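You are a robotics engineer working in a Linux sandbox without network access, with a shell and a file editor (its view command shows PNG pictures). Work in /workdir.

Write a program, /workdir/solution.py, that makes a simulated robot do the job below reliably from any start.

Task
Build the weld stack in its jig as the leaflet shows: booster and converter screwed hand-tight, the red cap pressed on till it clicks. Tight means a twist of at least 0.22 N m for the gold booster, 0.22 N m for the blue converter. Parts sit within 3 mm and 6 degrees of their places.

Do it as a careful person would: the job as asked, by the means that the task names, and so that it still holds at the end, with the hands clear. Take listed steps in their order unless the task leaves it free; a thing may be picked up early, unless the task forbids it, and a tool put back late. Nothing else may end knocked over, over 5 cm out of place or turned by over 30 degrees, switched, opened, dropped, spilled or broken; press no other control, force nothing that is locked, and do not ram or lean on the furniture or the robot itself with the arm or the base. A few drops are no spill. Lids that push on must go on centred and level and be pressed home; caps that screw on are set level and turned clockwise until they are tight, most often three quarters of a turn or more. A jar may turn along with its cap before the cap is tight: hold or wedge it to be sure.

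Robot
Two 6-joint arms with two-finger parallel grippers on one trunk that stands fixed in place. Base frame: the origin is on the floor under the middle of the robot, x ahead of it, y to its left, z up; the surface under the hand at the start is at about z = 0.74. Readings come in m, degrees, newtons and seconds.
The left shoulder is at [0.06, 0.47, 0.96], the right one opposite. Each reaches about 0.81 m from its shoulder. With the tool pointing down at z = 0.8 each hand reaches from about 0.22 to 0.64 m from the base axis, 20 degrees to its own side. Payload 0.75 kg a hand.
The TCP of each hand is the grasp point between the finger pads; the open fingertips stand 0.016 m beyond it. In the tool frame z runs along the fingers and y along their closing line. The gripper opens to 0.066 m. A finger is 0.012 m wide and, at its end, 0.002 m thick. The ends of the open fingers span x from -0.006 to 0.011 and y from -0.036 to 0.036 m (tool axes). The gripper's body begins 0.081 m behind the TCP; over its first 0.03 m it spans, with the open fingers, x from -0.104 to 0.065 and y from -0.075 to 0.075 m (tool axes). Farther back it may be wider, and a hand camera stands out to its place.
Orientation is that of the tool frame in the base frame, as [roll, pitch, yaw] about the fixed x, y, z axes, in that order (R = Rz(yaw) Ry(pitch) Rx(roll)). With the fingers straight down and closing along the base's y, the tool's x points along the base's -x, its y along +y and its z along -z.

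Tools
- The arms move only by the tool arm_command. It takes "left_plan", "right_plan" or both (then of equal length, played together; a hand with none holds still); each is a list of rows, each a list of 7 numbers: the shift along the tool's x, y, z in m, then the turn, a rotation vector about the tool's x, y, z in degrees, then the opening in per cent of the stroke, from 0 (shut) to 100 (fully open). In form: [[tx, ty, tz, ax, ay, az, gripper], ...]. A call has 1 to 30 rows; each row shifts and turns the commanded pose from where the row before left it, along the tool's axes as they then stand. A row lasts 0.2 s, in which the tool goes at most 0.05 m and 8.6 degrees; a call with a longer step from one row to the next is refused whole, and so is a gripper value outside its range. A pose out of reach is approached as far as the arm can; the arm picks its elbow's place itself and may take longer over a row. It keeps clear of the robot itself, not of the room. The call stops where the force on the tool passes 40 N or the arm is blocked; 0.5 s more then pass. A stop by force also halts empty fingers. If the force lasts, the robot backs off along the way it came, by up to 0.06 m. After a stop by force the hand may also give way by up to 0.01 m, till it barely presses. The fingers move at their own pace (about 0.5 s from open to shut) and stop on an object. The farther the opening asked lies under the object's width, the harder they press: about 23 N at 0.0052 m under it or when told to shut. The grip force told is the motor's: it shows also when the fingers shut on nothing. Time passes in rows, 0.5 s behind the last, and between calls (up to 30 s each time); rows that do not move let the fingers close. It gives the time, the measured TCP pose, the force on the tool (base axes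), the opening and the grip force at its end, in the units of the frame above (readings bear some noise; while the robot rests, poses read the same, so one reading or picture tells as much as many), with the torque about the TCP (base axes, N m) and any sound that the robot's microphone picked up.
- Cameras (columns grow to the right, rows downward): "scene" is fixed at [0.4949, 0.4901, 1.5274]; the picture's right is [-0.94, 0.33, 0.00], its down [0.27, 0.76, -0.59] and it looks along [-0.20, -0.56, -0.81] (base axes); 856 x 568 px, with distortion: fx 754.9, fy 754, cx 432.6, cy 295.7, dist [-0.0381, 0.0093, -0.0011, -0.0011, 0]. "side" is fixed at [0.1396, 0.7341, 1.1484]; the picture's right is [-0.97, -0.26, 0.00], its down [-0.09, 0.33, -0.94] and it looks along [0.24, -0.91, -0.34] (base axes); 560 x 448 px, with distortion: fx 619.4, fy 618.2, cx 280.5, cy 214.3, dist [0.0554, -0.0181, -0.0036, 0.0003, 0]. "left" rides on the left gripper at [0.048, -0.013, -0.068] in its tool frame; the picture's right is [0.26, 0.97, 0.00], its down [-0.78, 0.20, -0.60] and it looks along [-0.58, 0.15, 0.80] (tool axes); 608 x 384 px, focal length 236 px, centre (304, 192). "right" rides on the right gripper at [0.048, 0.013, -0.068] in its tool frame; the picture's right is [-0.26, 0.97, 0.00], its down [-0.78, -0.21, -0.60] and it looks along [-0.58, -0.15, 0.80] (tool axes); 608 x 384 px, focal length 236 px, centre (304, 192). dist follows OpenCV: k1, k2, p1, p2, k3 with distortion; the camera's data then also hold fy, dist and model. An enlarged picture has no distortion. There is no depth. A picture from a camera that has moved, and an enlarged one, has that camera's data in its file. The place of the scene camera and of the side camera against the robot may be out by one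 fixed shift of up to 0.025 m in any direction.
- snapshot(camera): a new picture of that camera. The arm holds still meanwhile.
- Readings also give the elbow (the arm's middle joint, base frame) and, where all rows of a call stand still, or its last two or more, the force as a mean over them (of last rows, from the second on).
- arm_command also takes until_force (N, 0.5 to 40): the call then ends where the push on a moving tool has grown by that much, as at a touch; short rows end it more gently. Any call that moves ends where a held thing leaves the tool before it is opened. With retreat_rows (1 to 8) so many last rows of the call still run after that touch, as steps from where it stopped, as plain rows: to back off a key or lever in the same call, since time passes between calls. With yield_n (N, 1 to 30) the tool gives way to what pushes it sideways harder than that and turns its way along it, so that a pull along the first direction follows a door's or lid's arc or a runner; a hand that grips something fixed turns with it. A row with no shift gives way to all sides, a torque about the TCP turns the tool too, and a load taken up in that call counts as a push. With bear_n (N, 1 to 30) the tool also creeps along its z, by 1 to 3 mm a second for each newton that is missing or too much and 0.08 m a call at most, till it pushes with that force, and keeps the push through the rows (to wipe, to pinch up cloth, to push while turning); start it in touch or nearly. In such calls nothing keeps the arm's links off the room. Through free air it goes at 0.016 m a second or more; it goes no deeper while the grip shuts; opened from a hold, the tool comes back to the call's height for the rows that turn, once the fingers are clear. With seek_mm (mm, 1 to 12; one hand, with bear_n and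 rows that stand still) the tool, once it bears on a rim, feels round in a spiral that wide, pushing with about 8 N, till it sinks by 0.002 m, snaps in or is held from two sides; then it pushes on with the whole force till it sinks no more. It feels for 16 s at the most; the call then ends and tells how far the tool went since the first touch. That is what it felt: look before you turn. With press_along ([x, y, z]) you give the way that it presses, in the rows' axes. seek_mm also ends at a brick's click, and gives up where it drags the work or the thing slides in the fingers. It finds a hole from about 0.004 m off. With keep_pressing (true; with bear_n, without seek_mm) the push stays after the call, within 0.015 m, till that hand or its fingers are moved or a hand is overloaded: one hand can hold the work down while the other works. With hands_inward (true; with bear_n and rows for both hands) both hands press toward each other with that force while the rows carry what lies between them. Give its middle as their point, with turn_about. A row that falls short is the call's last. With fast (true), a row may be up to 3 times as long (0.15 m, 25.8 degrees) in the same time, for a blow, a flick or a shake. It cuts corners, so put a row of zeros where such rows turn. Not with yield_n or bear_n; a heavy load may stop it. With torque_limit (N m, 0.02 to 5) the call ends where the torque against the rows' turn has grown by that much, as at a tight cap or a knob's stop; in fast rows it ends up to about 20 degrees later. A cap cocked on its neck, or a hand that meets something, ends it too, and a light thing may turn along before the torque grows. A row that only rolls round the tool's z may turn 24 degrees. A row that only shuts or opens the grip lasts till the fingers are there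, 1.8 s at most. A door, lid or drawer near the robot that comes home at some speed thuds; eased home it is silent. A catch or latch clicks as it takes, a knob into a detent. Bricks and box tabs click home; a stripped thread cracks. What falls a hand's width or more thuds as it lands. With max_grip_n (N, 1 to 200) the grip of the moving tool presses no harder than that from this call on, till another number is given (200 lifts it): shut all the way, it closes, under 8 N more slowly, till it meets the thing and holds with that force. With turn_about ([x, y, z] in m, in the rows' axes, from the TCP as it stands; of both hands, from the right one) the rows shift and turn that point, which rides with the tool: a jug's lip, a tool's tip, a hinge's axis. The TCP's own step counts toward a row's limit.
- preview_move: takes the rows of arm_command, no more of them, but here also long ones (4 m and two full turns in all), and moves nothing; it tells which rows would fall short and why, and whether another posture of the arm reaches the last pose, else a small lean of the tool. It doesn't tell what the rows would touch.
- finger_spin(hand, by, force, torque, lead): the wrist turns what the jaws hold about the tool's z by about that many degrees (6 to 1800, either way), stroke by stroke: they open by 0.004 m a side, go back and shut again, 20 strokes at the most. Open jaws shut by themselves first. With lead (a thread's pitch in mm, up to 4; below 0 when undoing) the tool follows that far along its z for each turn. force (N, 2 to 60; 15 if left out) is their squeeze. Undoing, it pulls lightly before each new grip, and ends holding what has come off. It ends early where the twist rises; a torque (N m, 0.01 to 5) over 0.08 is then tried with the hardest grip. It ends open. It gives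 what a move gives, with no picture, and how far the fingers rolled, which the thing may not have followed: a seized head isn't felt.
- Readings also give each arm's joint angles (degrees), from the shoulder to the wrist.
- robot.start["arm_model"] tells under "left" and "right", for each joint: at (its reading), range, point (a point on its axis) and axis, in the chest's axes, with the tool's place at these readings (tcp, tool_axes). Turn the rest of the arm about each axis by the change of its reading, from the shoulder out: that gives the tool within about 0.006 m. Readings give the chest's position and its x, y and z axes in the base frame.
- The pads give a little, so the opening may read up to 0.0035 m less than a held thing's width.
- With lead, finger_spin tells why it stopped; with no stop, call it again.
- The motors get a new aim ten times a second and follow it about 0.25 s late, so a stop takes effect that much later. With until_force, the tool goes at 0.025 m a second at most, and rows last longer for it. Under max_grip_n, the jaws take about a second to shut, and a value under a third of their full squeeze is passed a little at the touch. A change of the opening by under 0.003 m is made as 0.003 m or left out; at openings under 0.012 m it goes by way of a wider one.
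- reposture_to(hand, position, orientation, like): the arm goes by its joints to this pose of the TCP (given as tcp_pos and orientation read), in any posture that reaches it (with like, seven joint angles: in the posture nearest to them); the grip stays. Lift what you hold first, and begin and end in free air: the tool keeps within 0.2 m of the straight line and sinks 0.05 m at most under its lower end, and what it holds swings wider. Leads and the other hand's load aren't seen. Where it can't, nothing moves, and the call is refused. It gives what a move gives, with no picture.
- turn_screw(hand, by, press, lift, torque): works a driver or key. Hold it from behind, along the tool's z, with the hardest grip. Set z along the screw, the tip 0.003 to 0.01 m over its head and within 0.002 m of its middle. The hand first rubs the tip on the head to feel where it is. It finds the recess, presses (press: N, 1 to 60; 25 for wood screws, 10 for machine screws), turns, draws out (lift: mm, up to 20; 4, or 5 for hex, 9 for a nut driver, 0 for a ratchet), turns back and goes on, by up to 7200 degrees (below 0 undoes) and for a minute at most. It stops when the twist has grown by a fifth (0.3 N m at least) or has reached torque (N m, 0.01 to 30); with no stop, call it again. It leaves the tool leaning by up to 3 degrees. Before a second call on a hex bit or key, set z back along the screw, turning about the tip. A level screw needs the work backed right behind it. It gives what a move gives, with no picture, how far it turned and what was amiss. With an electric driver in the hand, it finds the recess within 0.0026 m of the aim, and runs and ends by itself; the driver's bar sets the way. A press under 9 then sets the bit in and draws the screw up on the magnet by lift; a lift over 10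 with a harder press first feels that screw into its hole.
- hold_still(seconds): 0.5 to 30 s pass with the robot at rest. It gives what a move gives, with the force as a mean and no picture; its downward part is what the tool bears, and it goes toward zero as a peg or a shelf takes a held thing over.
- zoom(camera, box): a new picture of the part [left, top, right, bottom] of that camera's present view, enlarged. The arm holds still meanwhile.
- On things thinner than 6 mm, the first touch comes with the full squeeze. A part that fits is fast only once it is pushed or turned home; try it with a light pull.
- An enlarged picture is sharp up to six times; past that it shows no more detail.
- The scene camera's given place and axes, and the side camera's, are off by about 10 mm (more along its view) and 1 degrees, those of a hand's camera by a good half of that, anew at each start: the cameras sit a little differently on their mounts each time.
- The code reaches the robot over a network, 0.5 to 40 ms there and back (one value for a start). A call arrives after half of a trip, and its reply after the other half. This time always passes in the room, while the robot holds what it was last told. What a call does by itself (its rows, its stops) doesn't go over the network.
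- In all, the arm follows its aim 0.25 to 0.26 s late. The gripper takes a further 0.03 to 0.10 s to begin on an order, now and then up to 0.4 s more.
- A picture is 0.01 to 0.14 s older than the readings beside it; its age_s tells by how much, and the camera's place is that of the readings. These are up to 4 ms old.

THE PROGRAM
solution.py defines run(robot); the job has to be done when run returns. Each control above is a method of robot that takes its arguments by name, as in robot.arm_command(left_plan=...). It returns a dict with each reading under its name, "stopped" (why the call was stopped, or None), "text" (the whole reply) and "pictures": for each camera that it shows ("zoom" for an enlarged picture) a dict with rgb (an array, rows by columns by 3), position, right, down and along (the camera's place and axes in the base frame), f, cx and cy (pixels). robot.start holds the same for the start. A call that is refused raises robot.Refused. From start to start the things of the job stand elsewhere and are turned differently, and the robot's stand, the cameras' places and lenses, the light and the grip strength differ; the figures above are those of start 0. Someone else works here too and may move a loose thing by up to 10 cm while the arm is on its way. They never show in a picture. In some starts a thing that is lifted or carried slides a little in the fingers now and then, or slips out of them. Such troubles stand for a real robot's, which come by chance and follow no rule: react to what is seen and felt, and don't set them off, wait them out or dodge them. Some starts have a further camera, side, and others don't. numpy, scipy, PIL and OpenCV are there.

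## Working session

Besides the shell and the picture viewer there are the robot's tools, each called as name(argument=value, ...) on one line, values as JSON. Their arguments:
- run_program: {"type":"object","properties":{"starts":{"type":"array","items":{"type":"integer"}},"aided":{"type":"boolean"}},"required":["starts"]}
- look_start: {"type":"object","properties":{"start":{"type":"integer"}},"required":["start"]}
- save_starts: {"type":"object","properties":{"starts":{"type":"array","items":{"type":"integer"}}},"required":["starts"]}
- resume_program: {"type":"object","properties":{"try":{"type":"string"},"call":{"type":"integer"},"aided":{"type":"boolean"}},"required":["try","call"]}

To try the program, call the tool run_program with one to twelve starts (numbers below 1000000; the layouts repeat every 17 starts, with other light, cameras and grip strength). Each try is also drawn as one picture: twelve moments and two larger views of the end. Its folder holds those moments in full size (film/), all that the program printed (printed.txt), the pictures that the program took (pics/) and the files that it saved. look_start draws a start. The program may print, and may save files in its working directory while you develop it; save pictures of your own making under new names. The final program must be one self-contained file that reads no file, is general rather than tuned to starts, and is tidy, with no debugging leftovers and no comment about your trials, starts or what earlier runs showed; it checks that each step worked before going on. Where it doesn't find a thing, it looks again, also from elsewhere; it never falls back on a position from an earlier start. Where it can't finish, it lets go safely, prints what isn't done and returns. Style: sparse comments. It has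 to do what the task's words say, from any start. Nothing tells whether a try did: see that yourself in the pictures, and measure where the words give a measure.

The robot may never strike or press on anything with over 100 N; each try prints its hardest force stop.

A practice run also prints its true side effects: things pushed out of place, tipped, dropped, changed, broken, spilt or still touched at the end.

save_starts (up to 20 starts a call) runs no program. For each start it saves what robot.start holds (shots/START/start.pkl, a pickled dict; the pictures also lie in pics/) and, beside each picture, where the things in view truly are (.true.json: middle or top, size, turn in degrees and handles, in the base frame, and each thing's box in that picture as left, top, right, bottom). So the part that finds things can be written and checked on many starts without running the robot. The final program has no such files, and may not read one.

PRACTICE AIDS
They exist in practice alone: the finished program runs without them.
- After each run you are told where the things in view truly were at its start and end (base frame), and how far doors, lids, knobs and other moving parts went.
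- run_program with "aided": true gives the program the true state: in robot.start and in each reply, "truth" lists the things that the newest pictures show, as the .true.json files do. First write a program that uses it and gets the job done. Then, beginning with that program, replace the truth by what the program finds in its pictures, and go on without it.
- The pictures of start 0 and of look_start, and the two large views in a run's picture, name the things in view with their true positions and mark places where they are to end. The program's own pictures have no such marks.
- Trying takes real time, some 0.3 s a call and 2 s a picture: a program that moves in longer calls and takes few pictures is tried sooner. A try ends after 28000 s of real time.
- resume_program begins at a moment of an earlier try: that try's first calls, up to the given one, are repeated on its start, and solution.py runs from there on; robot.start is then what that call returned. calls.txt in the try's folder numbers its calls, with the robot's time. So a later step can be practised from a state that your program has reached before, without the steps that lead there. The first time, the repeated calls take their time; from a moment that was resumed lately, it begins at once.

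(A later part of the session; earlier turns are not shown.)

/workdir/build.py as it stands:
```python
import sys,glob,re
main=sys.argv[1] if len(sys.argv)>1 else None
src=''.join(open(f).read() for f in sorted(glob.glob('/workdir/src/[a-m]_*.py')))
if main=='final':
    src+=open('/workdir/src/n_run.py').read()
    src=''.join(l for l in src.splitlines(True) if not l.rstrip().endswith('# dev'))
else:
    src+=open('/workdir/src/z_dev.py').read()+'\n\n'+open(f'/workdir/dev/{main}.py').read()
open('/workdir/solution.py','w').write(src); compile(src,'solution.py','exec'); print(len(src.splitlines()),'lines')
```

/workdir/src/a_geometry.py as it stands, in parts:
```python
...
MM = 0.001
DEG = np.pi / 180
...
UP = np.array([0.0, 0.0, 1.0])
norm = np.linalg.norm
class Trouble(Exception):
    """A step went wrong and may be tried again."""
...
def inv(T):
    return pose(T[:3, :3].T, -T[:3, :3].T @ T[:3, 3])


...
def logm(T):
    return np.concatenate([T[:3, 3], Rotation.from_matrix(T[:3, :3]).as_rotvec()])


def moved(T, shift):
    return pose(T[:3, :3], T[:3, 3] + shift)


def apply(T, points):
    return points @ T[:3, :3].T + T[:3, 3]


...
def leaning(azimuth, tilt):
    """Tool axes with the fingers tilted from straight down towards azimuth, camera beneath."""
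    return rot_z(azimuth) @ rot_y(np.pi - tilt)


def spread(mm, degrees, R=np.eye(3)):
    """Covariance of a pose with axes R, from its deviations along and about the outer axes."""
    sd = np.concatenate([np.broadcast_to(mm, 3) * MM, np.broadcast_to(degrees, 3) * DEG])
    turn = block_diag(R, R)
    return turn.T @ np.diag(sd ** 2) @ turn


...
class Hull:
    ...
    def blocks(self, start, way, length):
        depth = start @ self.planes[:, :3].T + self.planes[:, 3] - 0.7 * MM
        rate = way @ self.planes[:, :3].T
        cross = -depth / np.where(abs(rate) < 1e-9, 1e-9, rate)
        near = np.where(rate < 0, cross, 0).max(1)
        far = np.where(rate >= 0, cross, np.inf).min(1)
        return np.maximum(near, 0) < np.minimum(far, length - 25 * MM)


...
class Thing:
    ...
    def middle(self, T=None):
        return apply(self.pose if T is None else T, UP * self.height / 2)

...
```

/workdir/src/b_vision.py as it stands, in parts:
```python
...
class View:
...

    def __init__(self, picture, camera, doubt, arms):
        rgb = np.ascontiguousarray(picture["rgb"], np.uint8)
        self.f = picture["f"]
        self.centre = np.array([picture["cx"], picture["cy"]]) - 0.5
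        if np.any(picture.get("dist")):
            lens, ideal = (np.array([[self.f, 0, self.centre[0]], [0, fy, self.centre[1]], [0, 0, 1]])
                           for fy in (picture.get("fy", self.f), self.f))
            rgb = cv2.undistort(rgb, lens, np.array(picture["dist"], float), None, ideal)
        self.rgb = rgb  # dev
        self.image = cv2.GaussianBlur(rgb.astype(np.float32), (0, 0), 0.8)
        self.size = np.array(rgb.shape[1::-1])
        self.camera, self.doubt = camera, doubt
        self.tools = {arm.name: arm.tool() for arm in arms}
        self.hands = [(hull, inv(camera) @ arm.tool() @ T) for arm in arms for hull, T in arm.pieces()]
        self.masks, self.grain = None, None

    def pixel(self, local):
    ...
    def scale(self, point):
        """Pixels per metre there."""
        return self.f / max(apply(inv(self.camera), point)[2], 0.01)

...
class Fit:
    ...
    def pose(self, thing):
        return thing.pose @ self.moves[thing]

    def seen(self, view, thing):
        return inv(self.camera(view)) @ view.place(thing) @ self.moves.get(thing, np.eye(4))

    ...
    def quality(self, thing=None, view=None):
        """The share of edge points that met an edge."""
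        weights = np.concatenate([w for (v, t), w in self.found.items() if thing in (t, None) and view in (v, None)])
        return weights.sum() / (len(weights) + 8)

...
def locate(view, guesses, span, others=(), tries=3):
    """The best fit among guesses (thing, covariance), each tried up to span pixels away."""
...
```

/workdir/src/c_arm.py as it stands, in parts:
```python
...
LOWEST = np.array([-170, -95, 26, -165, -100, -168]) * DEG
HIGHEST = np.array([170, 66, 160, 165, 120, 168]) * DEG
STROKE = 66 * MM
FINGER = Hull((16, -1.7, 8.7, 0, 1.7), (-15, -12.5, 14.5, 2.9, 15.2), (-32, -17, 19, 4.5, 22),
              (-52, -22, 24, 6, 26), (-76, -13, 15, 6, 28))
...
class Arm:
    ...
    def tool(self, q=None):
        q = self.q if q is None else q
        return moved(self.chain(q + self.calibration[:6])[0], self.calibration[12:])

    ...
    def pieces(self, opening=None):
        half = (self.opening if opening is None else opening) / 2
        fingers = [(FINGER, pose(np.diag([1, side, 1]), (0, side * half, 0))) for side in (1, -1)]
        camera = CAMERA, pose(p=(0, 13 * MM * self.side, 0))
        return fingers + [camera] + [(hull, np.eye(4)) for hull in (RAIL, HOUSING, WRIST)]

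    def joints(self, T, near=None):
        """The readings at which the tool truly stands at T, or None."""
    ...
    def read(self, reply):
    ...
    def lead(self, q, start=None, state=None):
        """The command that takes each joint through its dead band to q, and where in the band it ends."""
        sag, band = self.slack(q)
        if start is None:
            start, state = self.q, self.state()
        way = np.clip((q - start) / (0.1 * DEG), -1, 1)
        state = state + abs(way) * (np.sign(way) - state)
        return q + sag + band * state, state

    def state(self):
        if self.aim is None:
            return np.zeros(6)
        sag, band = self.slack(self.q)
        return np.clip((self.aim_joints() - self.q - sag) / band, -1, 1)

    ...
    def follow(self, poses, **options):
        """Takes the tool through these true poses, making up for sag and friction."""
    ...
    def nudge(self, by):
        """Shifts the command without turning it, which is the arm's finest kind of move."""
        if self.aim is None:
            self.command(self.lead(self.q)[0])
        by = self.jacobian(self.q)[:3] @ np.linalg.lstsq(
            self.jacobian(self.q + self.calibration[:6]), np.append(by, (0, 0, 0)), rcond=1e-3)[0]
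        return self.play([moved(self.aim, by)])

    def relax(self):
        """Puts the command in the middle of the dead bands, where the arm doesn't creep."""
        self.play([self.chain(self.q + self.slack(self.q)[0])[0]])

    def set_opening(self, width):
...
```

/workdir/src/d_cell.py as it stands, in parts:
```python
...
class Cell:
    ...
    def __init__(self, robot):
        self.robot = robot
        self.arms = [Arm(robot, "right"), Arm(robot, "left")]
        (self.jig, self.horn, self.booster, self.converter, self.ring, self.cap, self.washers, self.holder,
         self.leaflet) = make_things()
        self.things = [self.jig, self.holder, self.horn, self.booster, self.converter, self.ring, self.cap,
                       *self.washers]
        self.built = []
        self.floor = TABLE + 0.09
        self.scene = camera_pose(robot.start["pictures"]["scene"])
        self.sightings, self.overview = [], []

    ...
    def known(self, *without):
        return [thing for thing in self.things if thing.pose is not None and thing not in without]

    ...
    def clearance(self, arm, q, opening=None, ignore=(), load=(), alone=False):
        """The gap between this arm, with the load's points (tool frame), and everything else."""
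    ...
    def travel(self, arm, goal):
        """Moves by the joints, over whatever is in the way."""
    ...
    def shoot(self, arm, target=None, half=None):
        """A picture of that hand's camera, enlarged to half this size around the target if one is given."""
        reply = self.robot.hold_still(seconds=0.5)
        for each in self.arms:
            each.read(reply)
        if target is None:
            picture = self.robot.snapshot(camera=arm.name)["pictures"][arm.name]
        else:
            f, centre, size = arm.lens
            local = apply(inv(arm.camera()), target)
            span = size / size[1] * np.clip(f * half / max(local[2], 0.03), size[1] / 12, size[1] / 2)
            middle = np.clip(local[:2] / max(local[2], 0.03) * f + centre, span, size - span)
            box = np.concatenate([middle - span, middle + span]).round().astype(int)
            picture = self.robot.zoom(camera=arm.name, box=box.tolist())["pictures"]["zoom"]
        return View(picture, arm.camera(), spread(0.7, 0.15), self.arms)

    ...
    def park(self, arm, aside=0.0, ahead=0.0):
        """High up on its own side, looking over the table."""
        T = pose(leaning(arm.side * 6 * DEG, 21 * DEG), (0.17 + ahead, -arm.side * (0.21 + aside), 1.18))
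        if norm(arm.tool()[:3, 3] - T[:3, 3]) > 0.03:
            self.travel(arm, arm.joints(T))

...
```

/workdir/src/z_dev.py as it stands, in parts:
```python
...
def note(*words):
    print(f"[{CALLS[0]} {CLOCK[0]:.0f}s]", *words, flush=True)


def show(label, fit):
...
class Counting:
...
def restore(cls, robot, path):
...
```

View /tmp/mont.png

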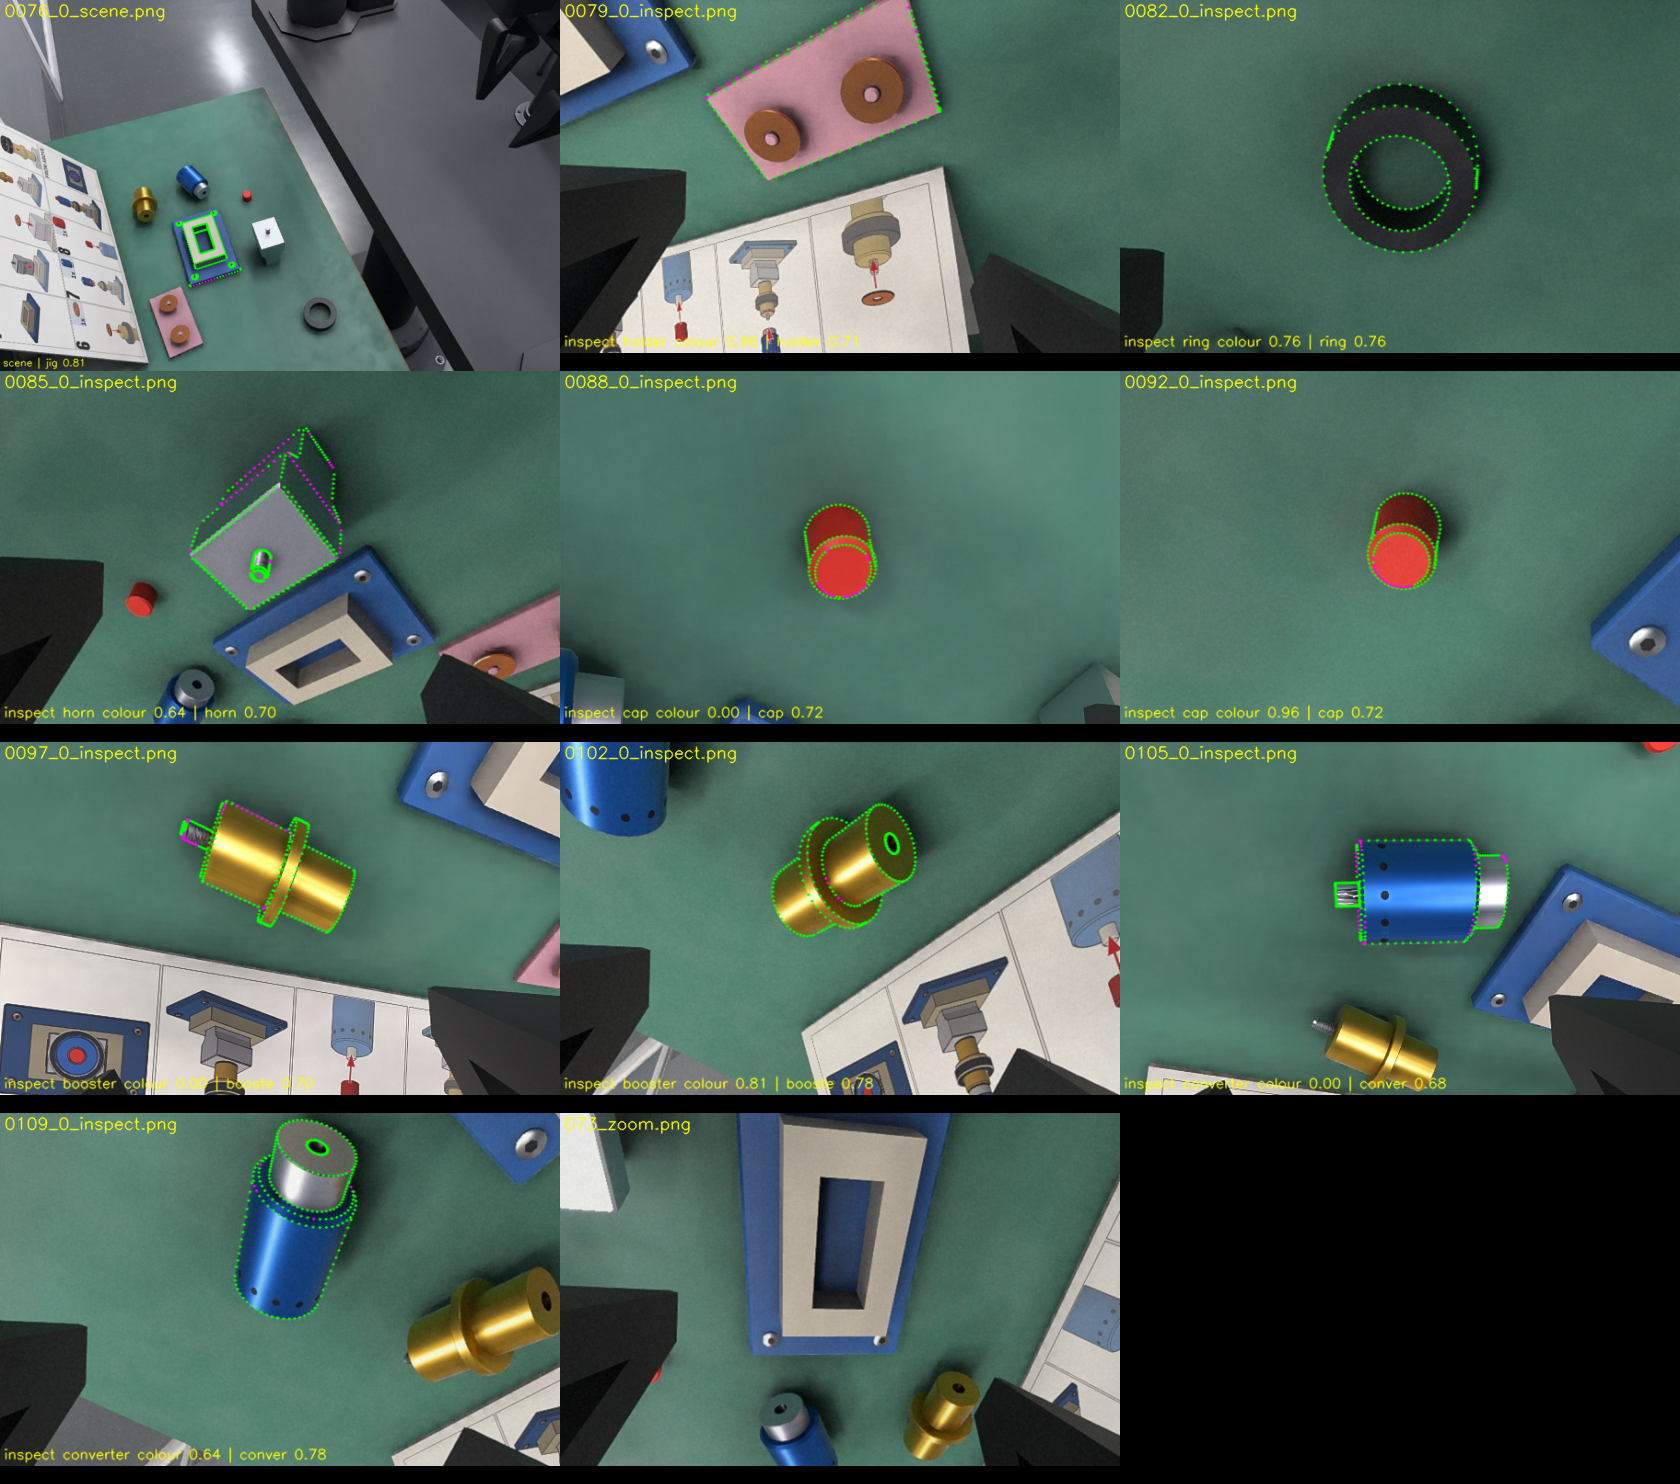

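```bash
cd /workdir; python3 - <<'E'
s=open('src/b_vision.py').read()
s=s.replace("def __init__(self, picture, camera, doubt, arms):","def __init__(self, picture, camera, doubt, arms, owner=None):")
s=s.replace("""        self.hands = [(hull, inv(camera) @ arm.tool() @ T) for arm in arms for hull, T in arm.pieces()]
""","""        self.hands = [(hull, inv(camera) @ arm.tool() @ T) for arm in arms for hull, T in arm.pieces()
                      if hull is FINGER or arm is not owner]
""")
open('src/b_vision.py','w').write(s)
s=open('src/a_geometry.py').read()
s=s.replace("np.minimum(far, length - 25 * MM)","np.minimum(far, length)")
open('src/a_geometry.py','w').write(s)
s=open('src/d_cell.py').read()
s=s.replace("spread(0.7, 0.15), self.arms)","spread(0.7, 0.15), self.arms, arm)")
open('src/d_cell.py','w').write(s)
s=open('src/c_arm.py').read()
s=s.replace("""        state = state + abs(way) * (np.sign(way) - state)
""","""        state = np.where(state * np.sign(way) > 1, state, state + abs(way) * (np.sign(way) - state))
""").replace("""/ band, -1, 1)""","""/ band, -1.3, 1.3)""")
s=s.replace('''    def relax(self):''','''    def reach(self, T):
        for _ in range(3):
            self.follow([T])
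            miss = logm(inv(T) @ self.tool())
            if norm(miss[:3]) < 2 * MM and norm(miss[3:]) < 0.5 * DEG:
                break

    def glide(self, point, goal, way, tolerance=0.5 * MM, give=8 * MM):
        """Brings a point of the tool to the goal along way, steering at every step.

        Returns how far short it was stopped.
        """
        def left():
            off = goal - apply(self.tool(), point)
            return off @ way, off - way * (off @ way)

        along, aside = left()
        self.follow([moved(self.tool(), way * np.clip(along / 4, 0.5 * MM, 6 * MM) + aside)])
        lag, stuck = 0, 0
        for _ in range(50):
            along, aside = left()
            note("  glide %.1f" % (along / MM), (aside / MM).round(1), "lag %.1f" % (lag / MM), self.state().round(1), self.force)  # dev
            if (along < 0.4 * MM and norm(aside) < tolerance) or lag > give:
                break
            on_line = norm(aside) < tolerance + 0.25 * max(along - 2 * MM, 0)
            stuck = 0 if on_line else stuck + 1
            step = min(along, np.clip(along / 3, 1.2 * MM, 8 * MM)) if on_line else min(along, 0.3 * MM)
            steer = aside * min(0.7 + 0.3 * stuck, 1.6)
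            self.nudge(way * step + steer)
            lag = max(lag + step - (along - left()[0]), 0)
        return max(along, 0)

    def relax(self):''')
open('src/c_arm.py','w').write(s)
E
cat > src/e_handling.py <<'E'


# ---------------------------------------------------------------- picking up and setting down

PAD_X = 3.5 * MM
GRIPS = {  # height of the grip on the thing, its width there, and the pad's point that meets it (mm)
    "horn": (52, 42, 14), "booster": (48, 34, 12), "converter": (43, 42, 12), "ring": (9, 54, 13),
    "cap": (10, 18, 13), "first washer": (1, 30, 11.5), "second washer": (1, 30, 11.5)}


class Grasp:
    """The fingers come along the thing's axis from above, pitched towards the spin's direction."""

    def __init__(self, thing, spin, pitch):
        height, width, depth = np.array(GRIPS[thing.name]) * MM
        if thing.height > 0.05:
            depth -= 5 * MM * np.sin(pitch) ** 2
        if thing.turn and abs(np.sin(spin)) > 0.7:
            width = 56 * MM
        self.spin, self.pitch, self.width = spin, pitch, width
        self.opening = min(width + 16 * MM, STROKE)
        self.point = np.array([PAD_X, 0, depth])
        R = leaning(spin, pitch)
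        self.tool = pose(R, UP * height - R @ self.point)


class Handling(Cell):

    def effort(self, arm, T, opening, ignore, load=()):
        """A cost for working with the tool at T, and the joints; infinite where it can't be done."""
        q = arm.joints(T)
        if q is None or abs(q[4]) < 14 * DEG:
            return np.inf, None
        gap = self.clearance(arm, q, opening, ignore, load, alone=True)
        if gap < 0:
            return np.inf, None
        limits = np.minimum(q - LOWEST, HIGHEST - q) / DEG
        cost = (3 * max(1 - gap / (12 * MM), 0) ** 2 + 2 * (np.maximum(1 - limits / 28, 0) ** 2).sum()
                + 2 * max(1 - abs(q[4]) / (35 * DEG), 0) ** 2 + 0.3 * q[3] ** 2 + 0.05 * q[5] ** 2)
        return cost, q

    def pick_effort(self, arm, thing, grasp):
        T = thing.pose @ grasp.tool
        if T[2, 2] > -0.45:
            return np.inf
        ignore = [thing] + [self.holder] * (thing in self.washers)
        cost, q = self.effort(arm, T, grasp.opening, ignore)
        for shift in (-T[:3, 2] * 0.025, -T[:3, 2] * 0.055, UP * 0.04):
            if cost < np.inf:
                cost += 0.2 * self.effort(arm, moved(T, shift), grasp.opening, ignore)[0]
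        return cost

    def pick(self, arm, thing, grasp):
        """Takes the thing and lifts it a little."""
        def back(distance):
            return thing.pose @ grasp.tool @ pose(p=-UP * distance)

        arm.set_opening(STROKE)
        self.travel(arm, arm.joints(back(0.055)))
        view = self.shoot(arm, thing.middle(), thing.size + 0.02)
        view.doubt = spread(1.2, 0.1)
        doubt = spread((6, 6, 0.3), (0.3, 0.3, 8 if thing.turn or thing.pose[2, 2] < 0.9 else 0.1), thing.pose[:3, :3])
        fit = locate(view, [(thing, doubt)], 12 * MM * view.scale(thing.middle()), self.known(thing))
        show(f"before {thing.name}", fit)  # dev
        if fit.quality() < 0.45:
            raise Trouble(f"the {thing.name} isn't where it was")
        note("moved by", (thing.middle(view.camera @ fit.seen(view, thing)) - thing.middle()) / MM)  # dev
        thing.pose = view.camera @ fit.seen(view, thing)
        arm.grip = grasp.opening / STROKE * 100
        arm.reach(back(0.032))
        short = arm.glide(grasp.point, apply(back(0), grasp.point), back(0)[:3, 2], 0.7 * MM)
        note("short", short, "miss", logm(inv(back(0)) @ arm.tool()) / np.repeat([MM, DEG], 3))  # dev
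        arm.set_opening(0)
        note("opening", arm.opening, "for", grasp.width)  # dev
        thing.pose, thing.hand = inv(arm.tool()) @ thing.pose, arm.name
        arm.shift(UP * 0.04, 4 * MM)

    def feel_hold(self, arm, thing):
        """Measures where the thing sits between the fingers."""
        view = self.shoot(arm, apply(arm.tool(), thing.middle()), thing.size + 0.008)
        view.doubt = spread(0.2, 0.1)
        fit = locate(view, [(thing, spread((3, 0.7, 3), (2, 7, 2), thing.pose[:3, :3]))],
                     6 * MM * view.scale(apply(arm.tool(), thing.middle())))
        show(f"held {thing.name}", fit)  # dev
        note("in hand moved", logm(fit.pose(thing) @ inv(thing.pose)) / np.repeat([MM, DEG], 3))  # dev
        thing.pose = fit.pose(thing)
E
cat > dev/t2.py <<'E'
def best_pick(job,thing,pitches,spins,arms=None):
    c=[(job.pick_effort(arm,thing,g),arm,g) for arm in (arms or job.arms) for p in pitches for s in spins for g in [Grasp(thing,s*DEG,p*DEG)]]
    c.sort(key=lambda c:c[0]); note('plan',thing.name,c[0][0],c[0][1].name,c[0][2].spin/DEG,c[0][2].pitch/DEG); return c[0][1:]
def run(robot):
    job=restore(Handling,Counting(robot),'/workdir/runs/015_start0/ck_109.pkl')
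    job.robot.hold_still(seconds=.5)
    for arm in job.arms: job.park(arm)
    for thing,pitches,spins in((job.horn,[30],[0,180]),(job.washers[0],[30],range(0,360,10)),(job.ring,[30],range(0,360,10)),(job.cap,[30],range(0,360,10)),(job.converter,[80,90,100,-80,-90,-100],range(0,360,10)),(job.booster,[70,80,90,100,110,-80,-90,-100,-110],range(0,360,10))):
        arm,g=best_pick(job,thing,pitches,spins)
        job.pick(arm,thing,g); note('lifted',arm.state(),arm.force,arm.opening)
        job.feel_hold(arm,thing)
        T=arm.tool(); p=apply(T,g.point)
        arm.glide(g.point,p-UP*.06,-UP,1*MM,15*MM)
        arm.relax(); arm.set_opening(g.opening); thing.pose=arm.tool()@thing.pose; thing.hand=None
        arm.shift(-arm.tool()[:3,2]*.06); job.park(arm)
E
python3 build.py t2
```

```text
1303 lines
```

resume_program(try="015_start0", call=109)

```text
start 0: the program ran to its end; ended at 345 s after 239 calls; force stops 0; side effects: none; picture: runs/016_start0/film.png
truly, at the start (base frame, m): silver horn middle [0.361, 0.04, 0.778], turned 89.0 degrees; copper washer middle [0.545, 0.14, 0.756], turned -84.0 degrees; black mounting ring middle [0.323, 0.185, 0.747], turned 24.0 degrees; copper washer middle [0.551, 0.082, 0.756], turned -84.0 degrees; gold booster middle [0.548, -0.131, 0.761], turned -93.0 degrees; blue converter middle [0.45, -0.147, 0.761], turned 111.0 degrees; red dust cap middle [0.361, -0.085, 0.748], turned 89.0 degrees; washer holder middle [0.548, 0.111, 0.749], turned -84.0 degrees; leaflet middle [0.71, -0.041, 0.873], turned -87.0 degrees
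truly, at the end (base frame, m): silver horn middle [0.359, 0.038, 0.779], turned 90.0 degrees; copper washer middle [0.543, 0.139, 0.756], turned -80.0 degrees; black mounting ring middle [0.321, 0.186, 0.747], turned 25.0 degrees; copper washer middle [0.55, 0.082, 0.756], turned -84.0 degrees; gold booster middle [0.552, -0.13, 0.761], turned -63.0 degrees; blue converter middle [0.455, -0.146, 0.761], turned 21.0 degrees; red dust cap middle [0.361, -0.086, 0.748], turned 97.0 degrees
.6 12.1]
[310 305s]   glide 21.0 [-4.8 -1.6  0. ] lag 14.0 [ 1.3  1.3  0.2  0.8 -1.3  1.3] [-7.3 -8.2 15.6]
[311 306s]   glide 15.2 [-5.4 -3.   0. ] lag 15.2 [ 1.3  1.3  1.3  0.9 -1.3  1.3] [-0.7 -2.8 18.1]
[315 313s] plan booster 1.4970719411547513 right 0.0 70.0
[319 317s] before booster | booster 0.72
[319 317s] moved by [ 0.7574 -0.4827  0.1236]
[321 319s]   glide 24.1 [0.5 0.6 0.4] lag 0.0 [ 0.8  0.9 -1.3  1.3 -0.6  1.3] [-4.5 -1.5  0.9]
[322 320s]   glide 16.6 [0.3 0.9 0.6] lag 0.5 [ 1.3  1.1 -1.3  0.9 -0.2  1.3] [-4.6 -0.7  1.2]
[323 321s]   glide 11.6 [-0.1 -1.  -0.6] lag 1.0 [ 0.8  1.1 -1.3  1.1 -0.6  1.3] [-5.  -2.   1.2]
[324 321s]   glide 7.4 [-0.   0.3  0.2] lag 0.7 [ 1.   1.  -1.3  1.3 -0.8  0.9] [-3.7 -3.3  0.7]
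[325 322s]   glide 5.0 [ 0.5 -0.4 -0.2] lag 0.8 [ 0.6  1.1 -1.3  1.3 -0.8  1.2] [-3.4 -2.2  1.9]
[326 323s]   glide 2.8 [-0.4 -0.1 -0. ] lag 0.3 [ 0.6  1.  -1.2  1.3 -0.8  1.1] [-4.4 -2.7  1.2]
[327 324s]   glide 2.8 [-0.7 -0.3 -0.2] lag 1.4 [ 1.1  1.  -1.1  1.3 -1.3  1.1] [-3.8 -2.5  0.3]
[328 324s]   glide 1.4 [-0.4 -0.5 -0.3] lag 1.2 [ 0.6  1.  -0.8  1.3 -1.3  0.2] [-3.4 -1.6  0.9]
[329 325s]   glide 0.5 [-0.8 -0.7 -0.5] lag 1.6 [ 0.5  1.  -0.7  1.3 -0.7 -0.2] [-2.3 -1.1  0.4]
[330 326s]   glide 0.3 [-1.2 -1.1 -0.7] lag 1.6 [ 0.1  0.9  0.2  1.3 -0.8 -1.2] [-0.9 -0.4  0.8]
[331 327s]   glide -0.2 [-1.6 -1.  -0.7] lag 1.4 [-0.2  0.7  1.3  1.3 -0.7 -1. ] [ 2.2 -0.5  0.4]
[332 327s]   glide -3.6 [2.6 2.6 1.6] lag 0.0 [-0.6  0.3  1.3  1.3 -1.2 -1. ] [ 3.4  1.1 -0.2]
[333 328s]   glide -1.3 [0.5 0.3 0.2] lag 0.0 [-0.6  0.5 -0.3  0.7  0.8  1. ] [-4.6 -1.8  0.7]
[333 328s] short 0 miss [-0.4103 -0.556   1.2793 -0.161  -0.1291  0.089 ]
[335 330s] opening 0.0332 for 0.034
[336 333s] lifted [-0.1803 -1.3    -0.6952 -0.077   0.1997  1.3   ] [-1.1 -0.9 -4.3] 0.0332
[338 334s] held booster | booster 0.68
[338 334s] in hand moved [-0.0328  0.01   -0.8223  0.0165 -0.1067 -0.0692]
[339 335s]   glide 52.0 [0.6 0.2 0. ] lag 0.0 [ 0.1  0.8  0.2  0.7 -1.1  0.4] [-0.1 -1.2 -0.2]
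[340 336s]   glide 42.7 [1.2 0.3 0. ] lag 0.0 [ 0.1  0.8 -0.3  0.3 -0.9  1.2] [-1.3 -0.8 -1.1]
[341 336s]   glide 33.4 [2.1 0.9 0. ] lag 0.0 [-0.   0.8 -1.   0.6 -1.   0.9] [-2.8 -1.7 -0.7]
[342 337s]   glide 24.6 [1.7 1.6 0. ] lag 0.0 [ 0.1  1.  -1.3  1.3 -0.3 -0.4] [-4.5 -2.9  0.8]
[343 338s]   glide 24.2 [-2.1 -0.9  0. ] lag 7.6 [ 0.5  1.3 -1.3  0.2 -1.1 -0.7] [-8.6 -6.1  8.5]
[344 338s]   glide 23.9 [-3.8 -1.9  0. ] lag 15.3 [ 0.8  1.3 -0.3 -0.  -1.3 -0.8] [-8.7 -7.9 15.5]
```

```bash
cd /workdir && wc -l src/* dev/* && cat build.py && cat src/a_geometry.py
```

```text
    293 src/a_geometry.py
    227 src/b_vision.py
    249 src/c_arm.py
    361 src/d_cell.py
     86 src/e_handling.py
     70 src/z_dev.py
      0 dev/__pycache__
     23 dev/ana1.py
     37 dev/ana2.py
     32 dev/ana3.py
     18 dev/col1.py
     46 dev/exp1.py
     20 dev/exp2.py
     43 dev/exp3.py
     36 dev/exp4.py
     26 dev/exp5.py
     16 dev/exp6.py
     19 dev/exp7.py
      8 dev/exp8.py
     49 dev/kin.py
     12 dev/layouts.py
     34 dev/models.py
     13 dev/mont.py
     13 dev/plot.py
     61 dev/shape.py
     12 dev/t1.py
     15 dev/t2.py
    175 dev/vis.py
   1994 totalwc: dev/__pycache__: Is a directory
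```

```bash
cd /workdir && cat src/b_vision.py
```

```text
# ---------------------------------------------------------------- pictures

MAT = np.array([84, 125, 111], np.float32)


class View:
    """A picture, the pose of its camera with that pose's covariance, and the hands as they stood."""

    def __init__(self, picture, camera, doubt, arms, owner=None):
        rgb = np.ascontiguousarray(picture["rgb"], np.uint8)
        self.f = picture["f"]
        self.centre = np.array([picture["cx"], picture["cy"]]) - 0.5
        if np.any(picture.get("dist")):
            lens, ideal = (np.array([[self.f, 0, self.centre[0]], [0, fy, self.centre[1]], [0, 0, 1]])
                           for fy in (picture.get("fy", self.f), self.f))
            rgb = cv2.undistort(rgb, lens, np.array(picture["dist"], float), None, ideal)
        self.rgb = rgb  # dev
        self.image = cv2.GaussianBlur(rgb.astype(np.float32), (0, 0), 0.8)
        self.size = np.array(rgb.shape[1::-1])
        self.camera, self.doubt = camera, doubt
        self.tools = {arm.name: arm.tool() for arm in arms}
        self.hands = [(hull, inv(camera) @ arm.tool() @ T) for arm in arms for hull, T in arm.pieces()
                      if hull is FINGER or arm is not owner]
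        self.masks, self.grain = None, None

    def pixel(self, local):
        return local[..., :2] / np.maximum(local[..., 2:], 1e-4) * self.f + self.centre

    def project(self, points):
        return self.pixel(apply(inv(self.camera), points))

    def on_plane(self, uv, z):
        ray = self.camera[:3, :3] @ np.append((uv - self.centre) / self.f, 1)
        return self.camera[:3, 3] + ray * (z - self.camera[2, 3]) / min(ray[2], -1e-3)

    def scale(self, point):
        """Pixels per metre there."""
        return self.f / max(apply(inv(self.camera), point)[2], 0.01)

    def place(self, thing):
        return self.tools[thing.hand] @ thing.pose if thing.hand else thing.pose

    def shows(self, uv):
        return ((uv > 4) & (uv < self.size - 5)).all(-1)

    def lookup(self, image, uv):
        at = np.clip(np.round(uv).astype(int), 0, self.size - 1)
        return image[at[..., 1], at[..., 0]]

    def mask(self, colour):
        """Pixels of that colour, with the light evened out by the green mat."""
        if self.masks is None:
            hue, sat, val = cv2.split(cv2.cvtColor(self.image / 255, cv2.COLOR_RGB2HSV))
            green = (hue > 120) & (hue < 185) & (sat > 0.2) & (val > 0.15)
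            gain = MAT / np.median(self.image[green], 0) if green.mean() > 0.03 else 1
            hue, sat, val = cv2.split(cv2.cvtColor(self.image * gain / 255, cv2.COLOR_RGB2HSV))
            mat = (hue > 135) & (hue < 182) & (sat > 0.22) & (sat < 0.55)
            self.masks = dict(
                mat=mat,
                blue=(hue > 195) & (hue < 240) & (sat > 0.45),
                gold=(hue > 35) & (hue < 70) & (sat > 0.45),
                copper=(hue > 12) & (hue < 45) & (sat > 0.35),
                red=((hue < 14) | (hue > 348)) & (sat > 0.42) & (val > 0.25),
                pink=((hue < 8) | (hue > 295)) & (sat > 0.1) & (sat < 0.45) & (val > 0.3),
                grey=~mat & (sat < 0.3) & (hue > 100) & (hue < 300) & (val > 0.27) | (sat < 0.08) & (val > 0.4),
                dark=~mat & (sat < 0.3) & (val < 0.48),
                paper=(sat < 0.2) & (val > 0.58))
        return self.masks[colour]

    def blobs(self, colour):
        """Middles and areas of the patches of that colour."""
        mask = cv2.morphologyEx(self.mask(colour).astype(np.uint8), cv2.MORPH_OPEN, np.ones((2, 2)))
        mask = cv2.morphologyEx(mask, cv2.MORPH_CLOSE, np.ones((3, 3)))
        _, _, stats, middles = cv2.connectedComponentsWithStats(mask)
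        return [(uv, area) for uv, area in zip(middles[1:], stats[1:, 4]) if area > 8]

    def agreement(self, trace, span):
        """How well the traced edges meet edges of their direction, for each shift up to span."""
        if self.grain is None:
            soft = cv2.GaussianBlur(self.image, (0, 0), 2)
            gx, gy = (cv2.Sobel(soft, cv2.CV_32F, *d) / 8 for d in ((1, 0), (0, 1)))
            xx, xy, yy = (gx * gx).sum(2), (gx * gy).sum(2), (gy * gy).sum(2)
            self.grain = np.stack([xx - yy, 2 * xy]) / (xx + yy + 9)
        a, b = np.pad(self.grain, ((0, 0), (span, span), (span, span)))
        n = 2 * span + 1
        score = np.zeros((n, n), np.float32)
        for (u, v), (nx, ny) in zip(np.round(trace.uv).astype(int).tolist(), trace.normal.tolist()):
            score += a[v:v + n, u:u + n] * (nx * nx - ny * ny) + b[v:v + n, u:u + n] * (2 * nx * ny)
        return score / (len(trace.uv) + 10)


class Trace:
    """The visible edge points of a thing at T (in the camera's frame) and the picture's edges near them."""

    def __init__(self, view, thing, T, blockers, reach):
        self.view = view
        eye = inv(T)[:3, 3]
        edges = [edge for solid in thing.solids for edge in solid.edges(eye)]
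        points, tangents = (np.vstack(column) for column in zip(*edges))
        local = apply(T, points)
        keep = (local[:, 2] > 0.01) & view.shows(view.pixel(local))
        for solid, S in [(solid, T) for solid in thing.solids] + blockers:
            back = inv(S)
            start = apply(back, local[keep])
            keep[keep] = ~solid.blocks(start, unit(back[:3, 3] - start), norm(local[keep], axis=1))
        self.share = keep.mean()
        self.points, self.uv = points[keep], view.pixel(local[keep])
        tangent = unit(view.pixel(local[keep] + tangents[keep] @ T[:3, :3].T * 1e-4) - self.uv)
        self.normal = tangent[:, ::-1] * (1, -1)
        self.offsets = self.strength = np.zeros((len(self.uv), 1))
        if len(self.uv) and reach:
            self.find_edges(tangent, int(np.ceil(reach)) + 2)

    def find_edges(self, tangent, reach):
        steps = np.arange(-reach, reach + 1.0)
        line = self.uv[:, None] + self.normal[:, None] * steps[:, None]
        profile = np.mean([cv2.remap(self.view.image, (line + tangent[:, None] * k).astype(np.float32), None,
                                     cv2.INTER_LINEAR, borderMode=cv2.BORDER_REPLICATE)
                           for k in (-2.5, 0, 2.5)], 0)
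        slope = norm(profile[:, 2:] - profile[:, :-2], axis=2) / 2
        a, b, c = slope[:, :-2], slope[:, 1:-1], slope[:, 2:]
        peaks = np.where((b >= a) & (b > c), b, 0)
        offsets = steps[2:-2] + (a - c) / np.minimum(2 * (a - 2 * b + c), -1e-6)
        best = np.argsort(-peaks, 1)[:, :4]
        self.offsets = np.take_along_axis(offsets, best, 1)
        peaks = np.take_along_axis(peaks, best, 1)
        self.strength = peaks ** 2 / (peaks ** 2 + 16)

    def linearise(self, T):
        """How far the points have moved along their normals, and the slopes by camera and by thing."""
        local = apply(T, self.points)
        depth = np.maximum(local[:, 2:], 1e-3)
        slope = np.hstack([self.normal, -(self.normal * local[:, :2]).sum(1, keepdims=True) / depth])
        slope *= self.view.f / depth
        own = slope @ T[:3, :3]
        gone = ((self.view.pixel(local) - self.uv) * self.normal).sum(1)
        return gone, -np.hstack([slope, np.cross(local, slope)]), np.hstack([own, np.cross(self.points, own)])

    def pull(self, gone, sigma):
        off = self.offsets - gone[:, None]
        weight = self.strength * np.exp(-0.5 * np.minimum((off / sigma) ** 2, 80))
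        total = weight.sum(1)
        return (weight * off).sum(1) / (total + 1e-12), total / (total + 0.15)


class Fit:
    """Shifts cameras and things, within their covariances, till model edges lie on picture edges."""

    def __init__(self, views, doubts, others=()):
        self.views, self.things, self.others = views, list(doubts), others
        self.prior = np.linalg.inv(block_diag(*[view.doubt for view in views], *doubts.values()))
        self.moves = {item: np.eye(4) for item in views + self.things}
        self.traces, self.found, self.information = {}, {}, self.prior

    def camera(self, view):
        return view.camera @ self.moves[view]

    def pose(self, thing):
        return thing.pose @ self.moves[thing]

    def seen(self, view, thing):
        return inv(self.camera(view)) @ view.place(thing) @ self.moves.get(thing, np.eye(4))

    def trace(self, reach):
        for view, thing in itertools.product(self.views, self.things):
            blockers = [(solid, self.seen(view, other)) for other in [*self.things, *self.others]
                        if other is not thing for solid in other.solids]
            hands = view.hands if len(thing.bounds) else []
            self.traces[view, thing] = Trace(view, thing, self.seen(view, thing), blockers + hands, reach)

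    def step(self, sigma, shift=None):
        items = list(self.moves)
        H = self.prior.copy()
        b = -self.prior @ np.concatenate([logm(move) for move in self.moves.values()])
        for (view, thing), trace in self.traces.items():
            gone, *slopes = trace.linearise(self.seen(view, thing))
            pull, weight = trace.pull(gone, sigma) if shift is None else (trace.normal @ shift - gone, gone * 0 + 1)
            self.found[view, thing] = weight
            J = np.hstack(slopes)
            rows = np.concatenate([6 * items.index(item) + np.arange(6) for item in (view, thing)])
            H[np.ix_(rows, rows)] += J.T @ (J * weight[:, None]) / (2 * sigma) ** 2
            b[rows] += J.T @ (weight * pull) / (2 * sigma) ** 2
        for item, change in zip(items, np.linalg.solve(H, b).reshape(-1, 6)):
            self.moves[item] = self.moves[item] @ expm(change)
        self.information = H

    def solve(self, reach=8, finest=0.8):
        sigma = reach / 2
        while True:
            self.trace(max(2.5 * sigma, 3))
            for _ in range(5):
                self.step(sigma)
            if sigma <= finest:
                return self
            sigma = max(0.55 * sigma, finest)

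    def quality(self, thing=None, view=None):
        """The share of edge points that met an edge."""
        weights = np.concatenate([w for (v, t), w in self.found.items() if thing in (t, None) and view in (v, None)])
        return weights.sum() / (len(weights) + 8)

    def covariance(self, item):
        k = 6 * list(self.moves).index(item)
        return np.linalg.inv(self.information)[k:k + 6, k:k + 6]


def locate(view, guesses, span, others=(), tries=3):
    """The best fit among guesses (thing, covariance), each tried up to span pixels away."""
    starts = []
    for thing, doubt in guesses:
        fit = Fit([view], {thing: doubt}, others)
        fit.trace(0)
        score = view.agreement(fit.traces[view, thing], int(span))
        for _ in range(1 + tries // len(guesses)):
            v, u = np.unravel_index(score.argmax(), score.shape)
            starts.append((score[v, u], fit, np.array([u, v]) - int(span)))
            cv2.circle(score, (int(u), int(v)), 8, -9, -1)
    fits = []
    for _, fit, shift in sorted(starts, key=lambda start: -start[0])[:tries]:
        fit = copy.copy(fit)
        fit.moves, fit.traces, fit.found = dict(fit.moves), dict(fit.traces), {}
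        for _ in range(3):
            fit.step(5, shift)
        fits.append(fit.solve(12))
    return max(fits, key=Fit.quality)
```

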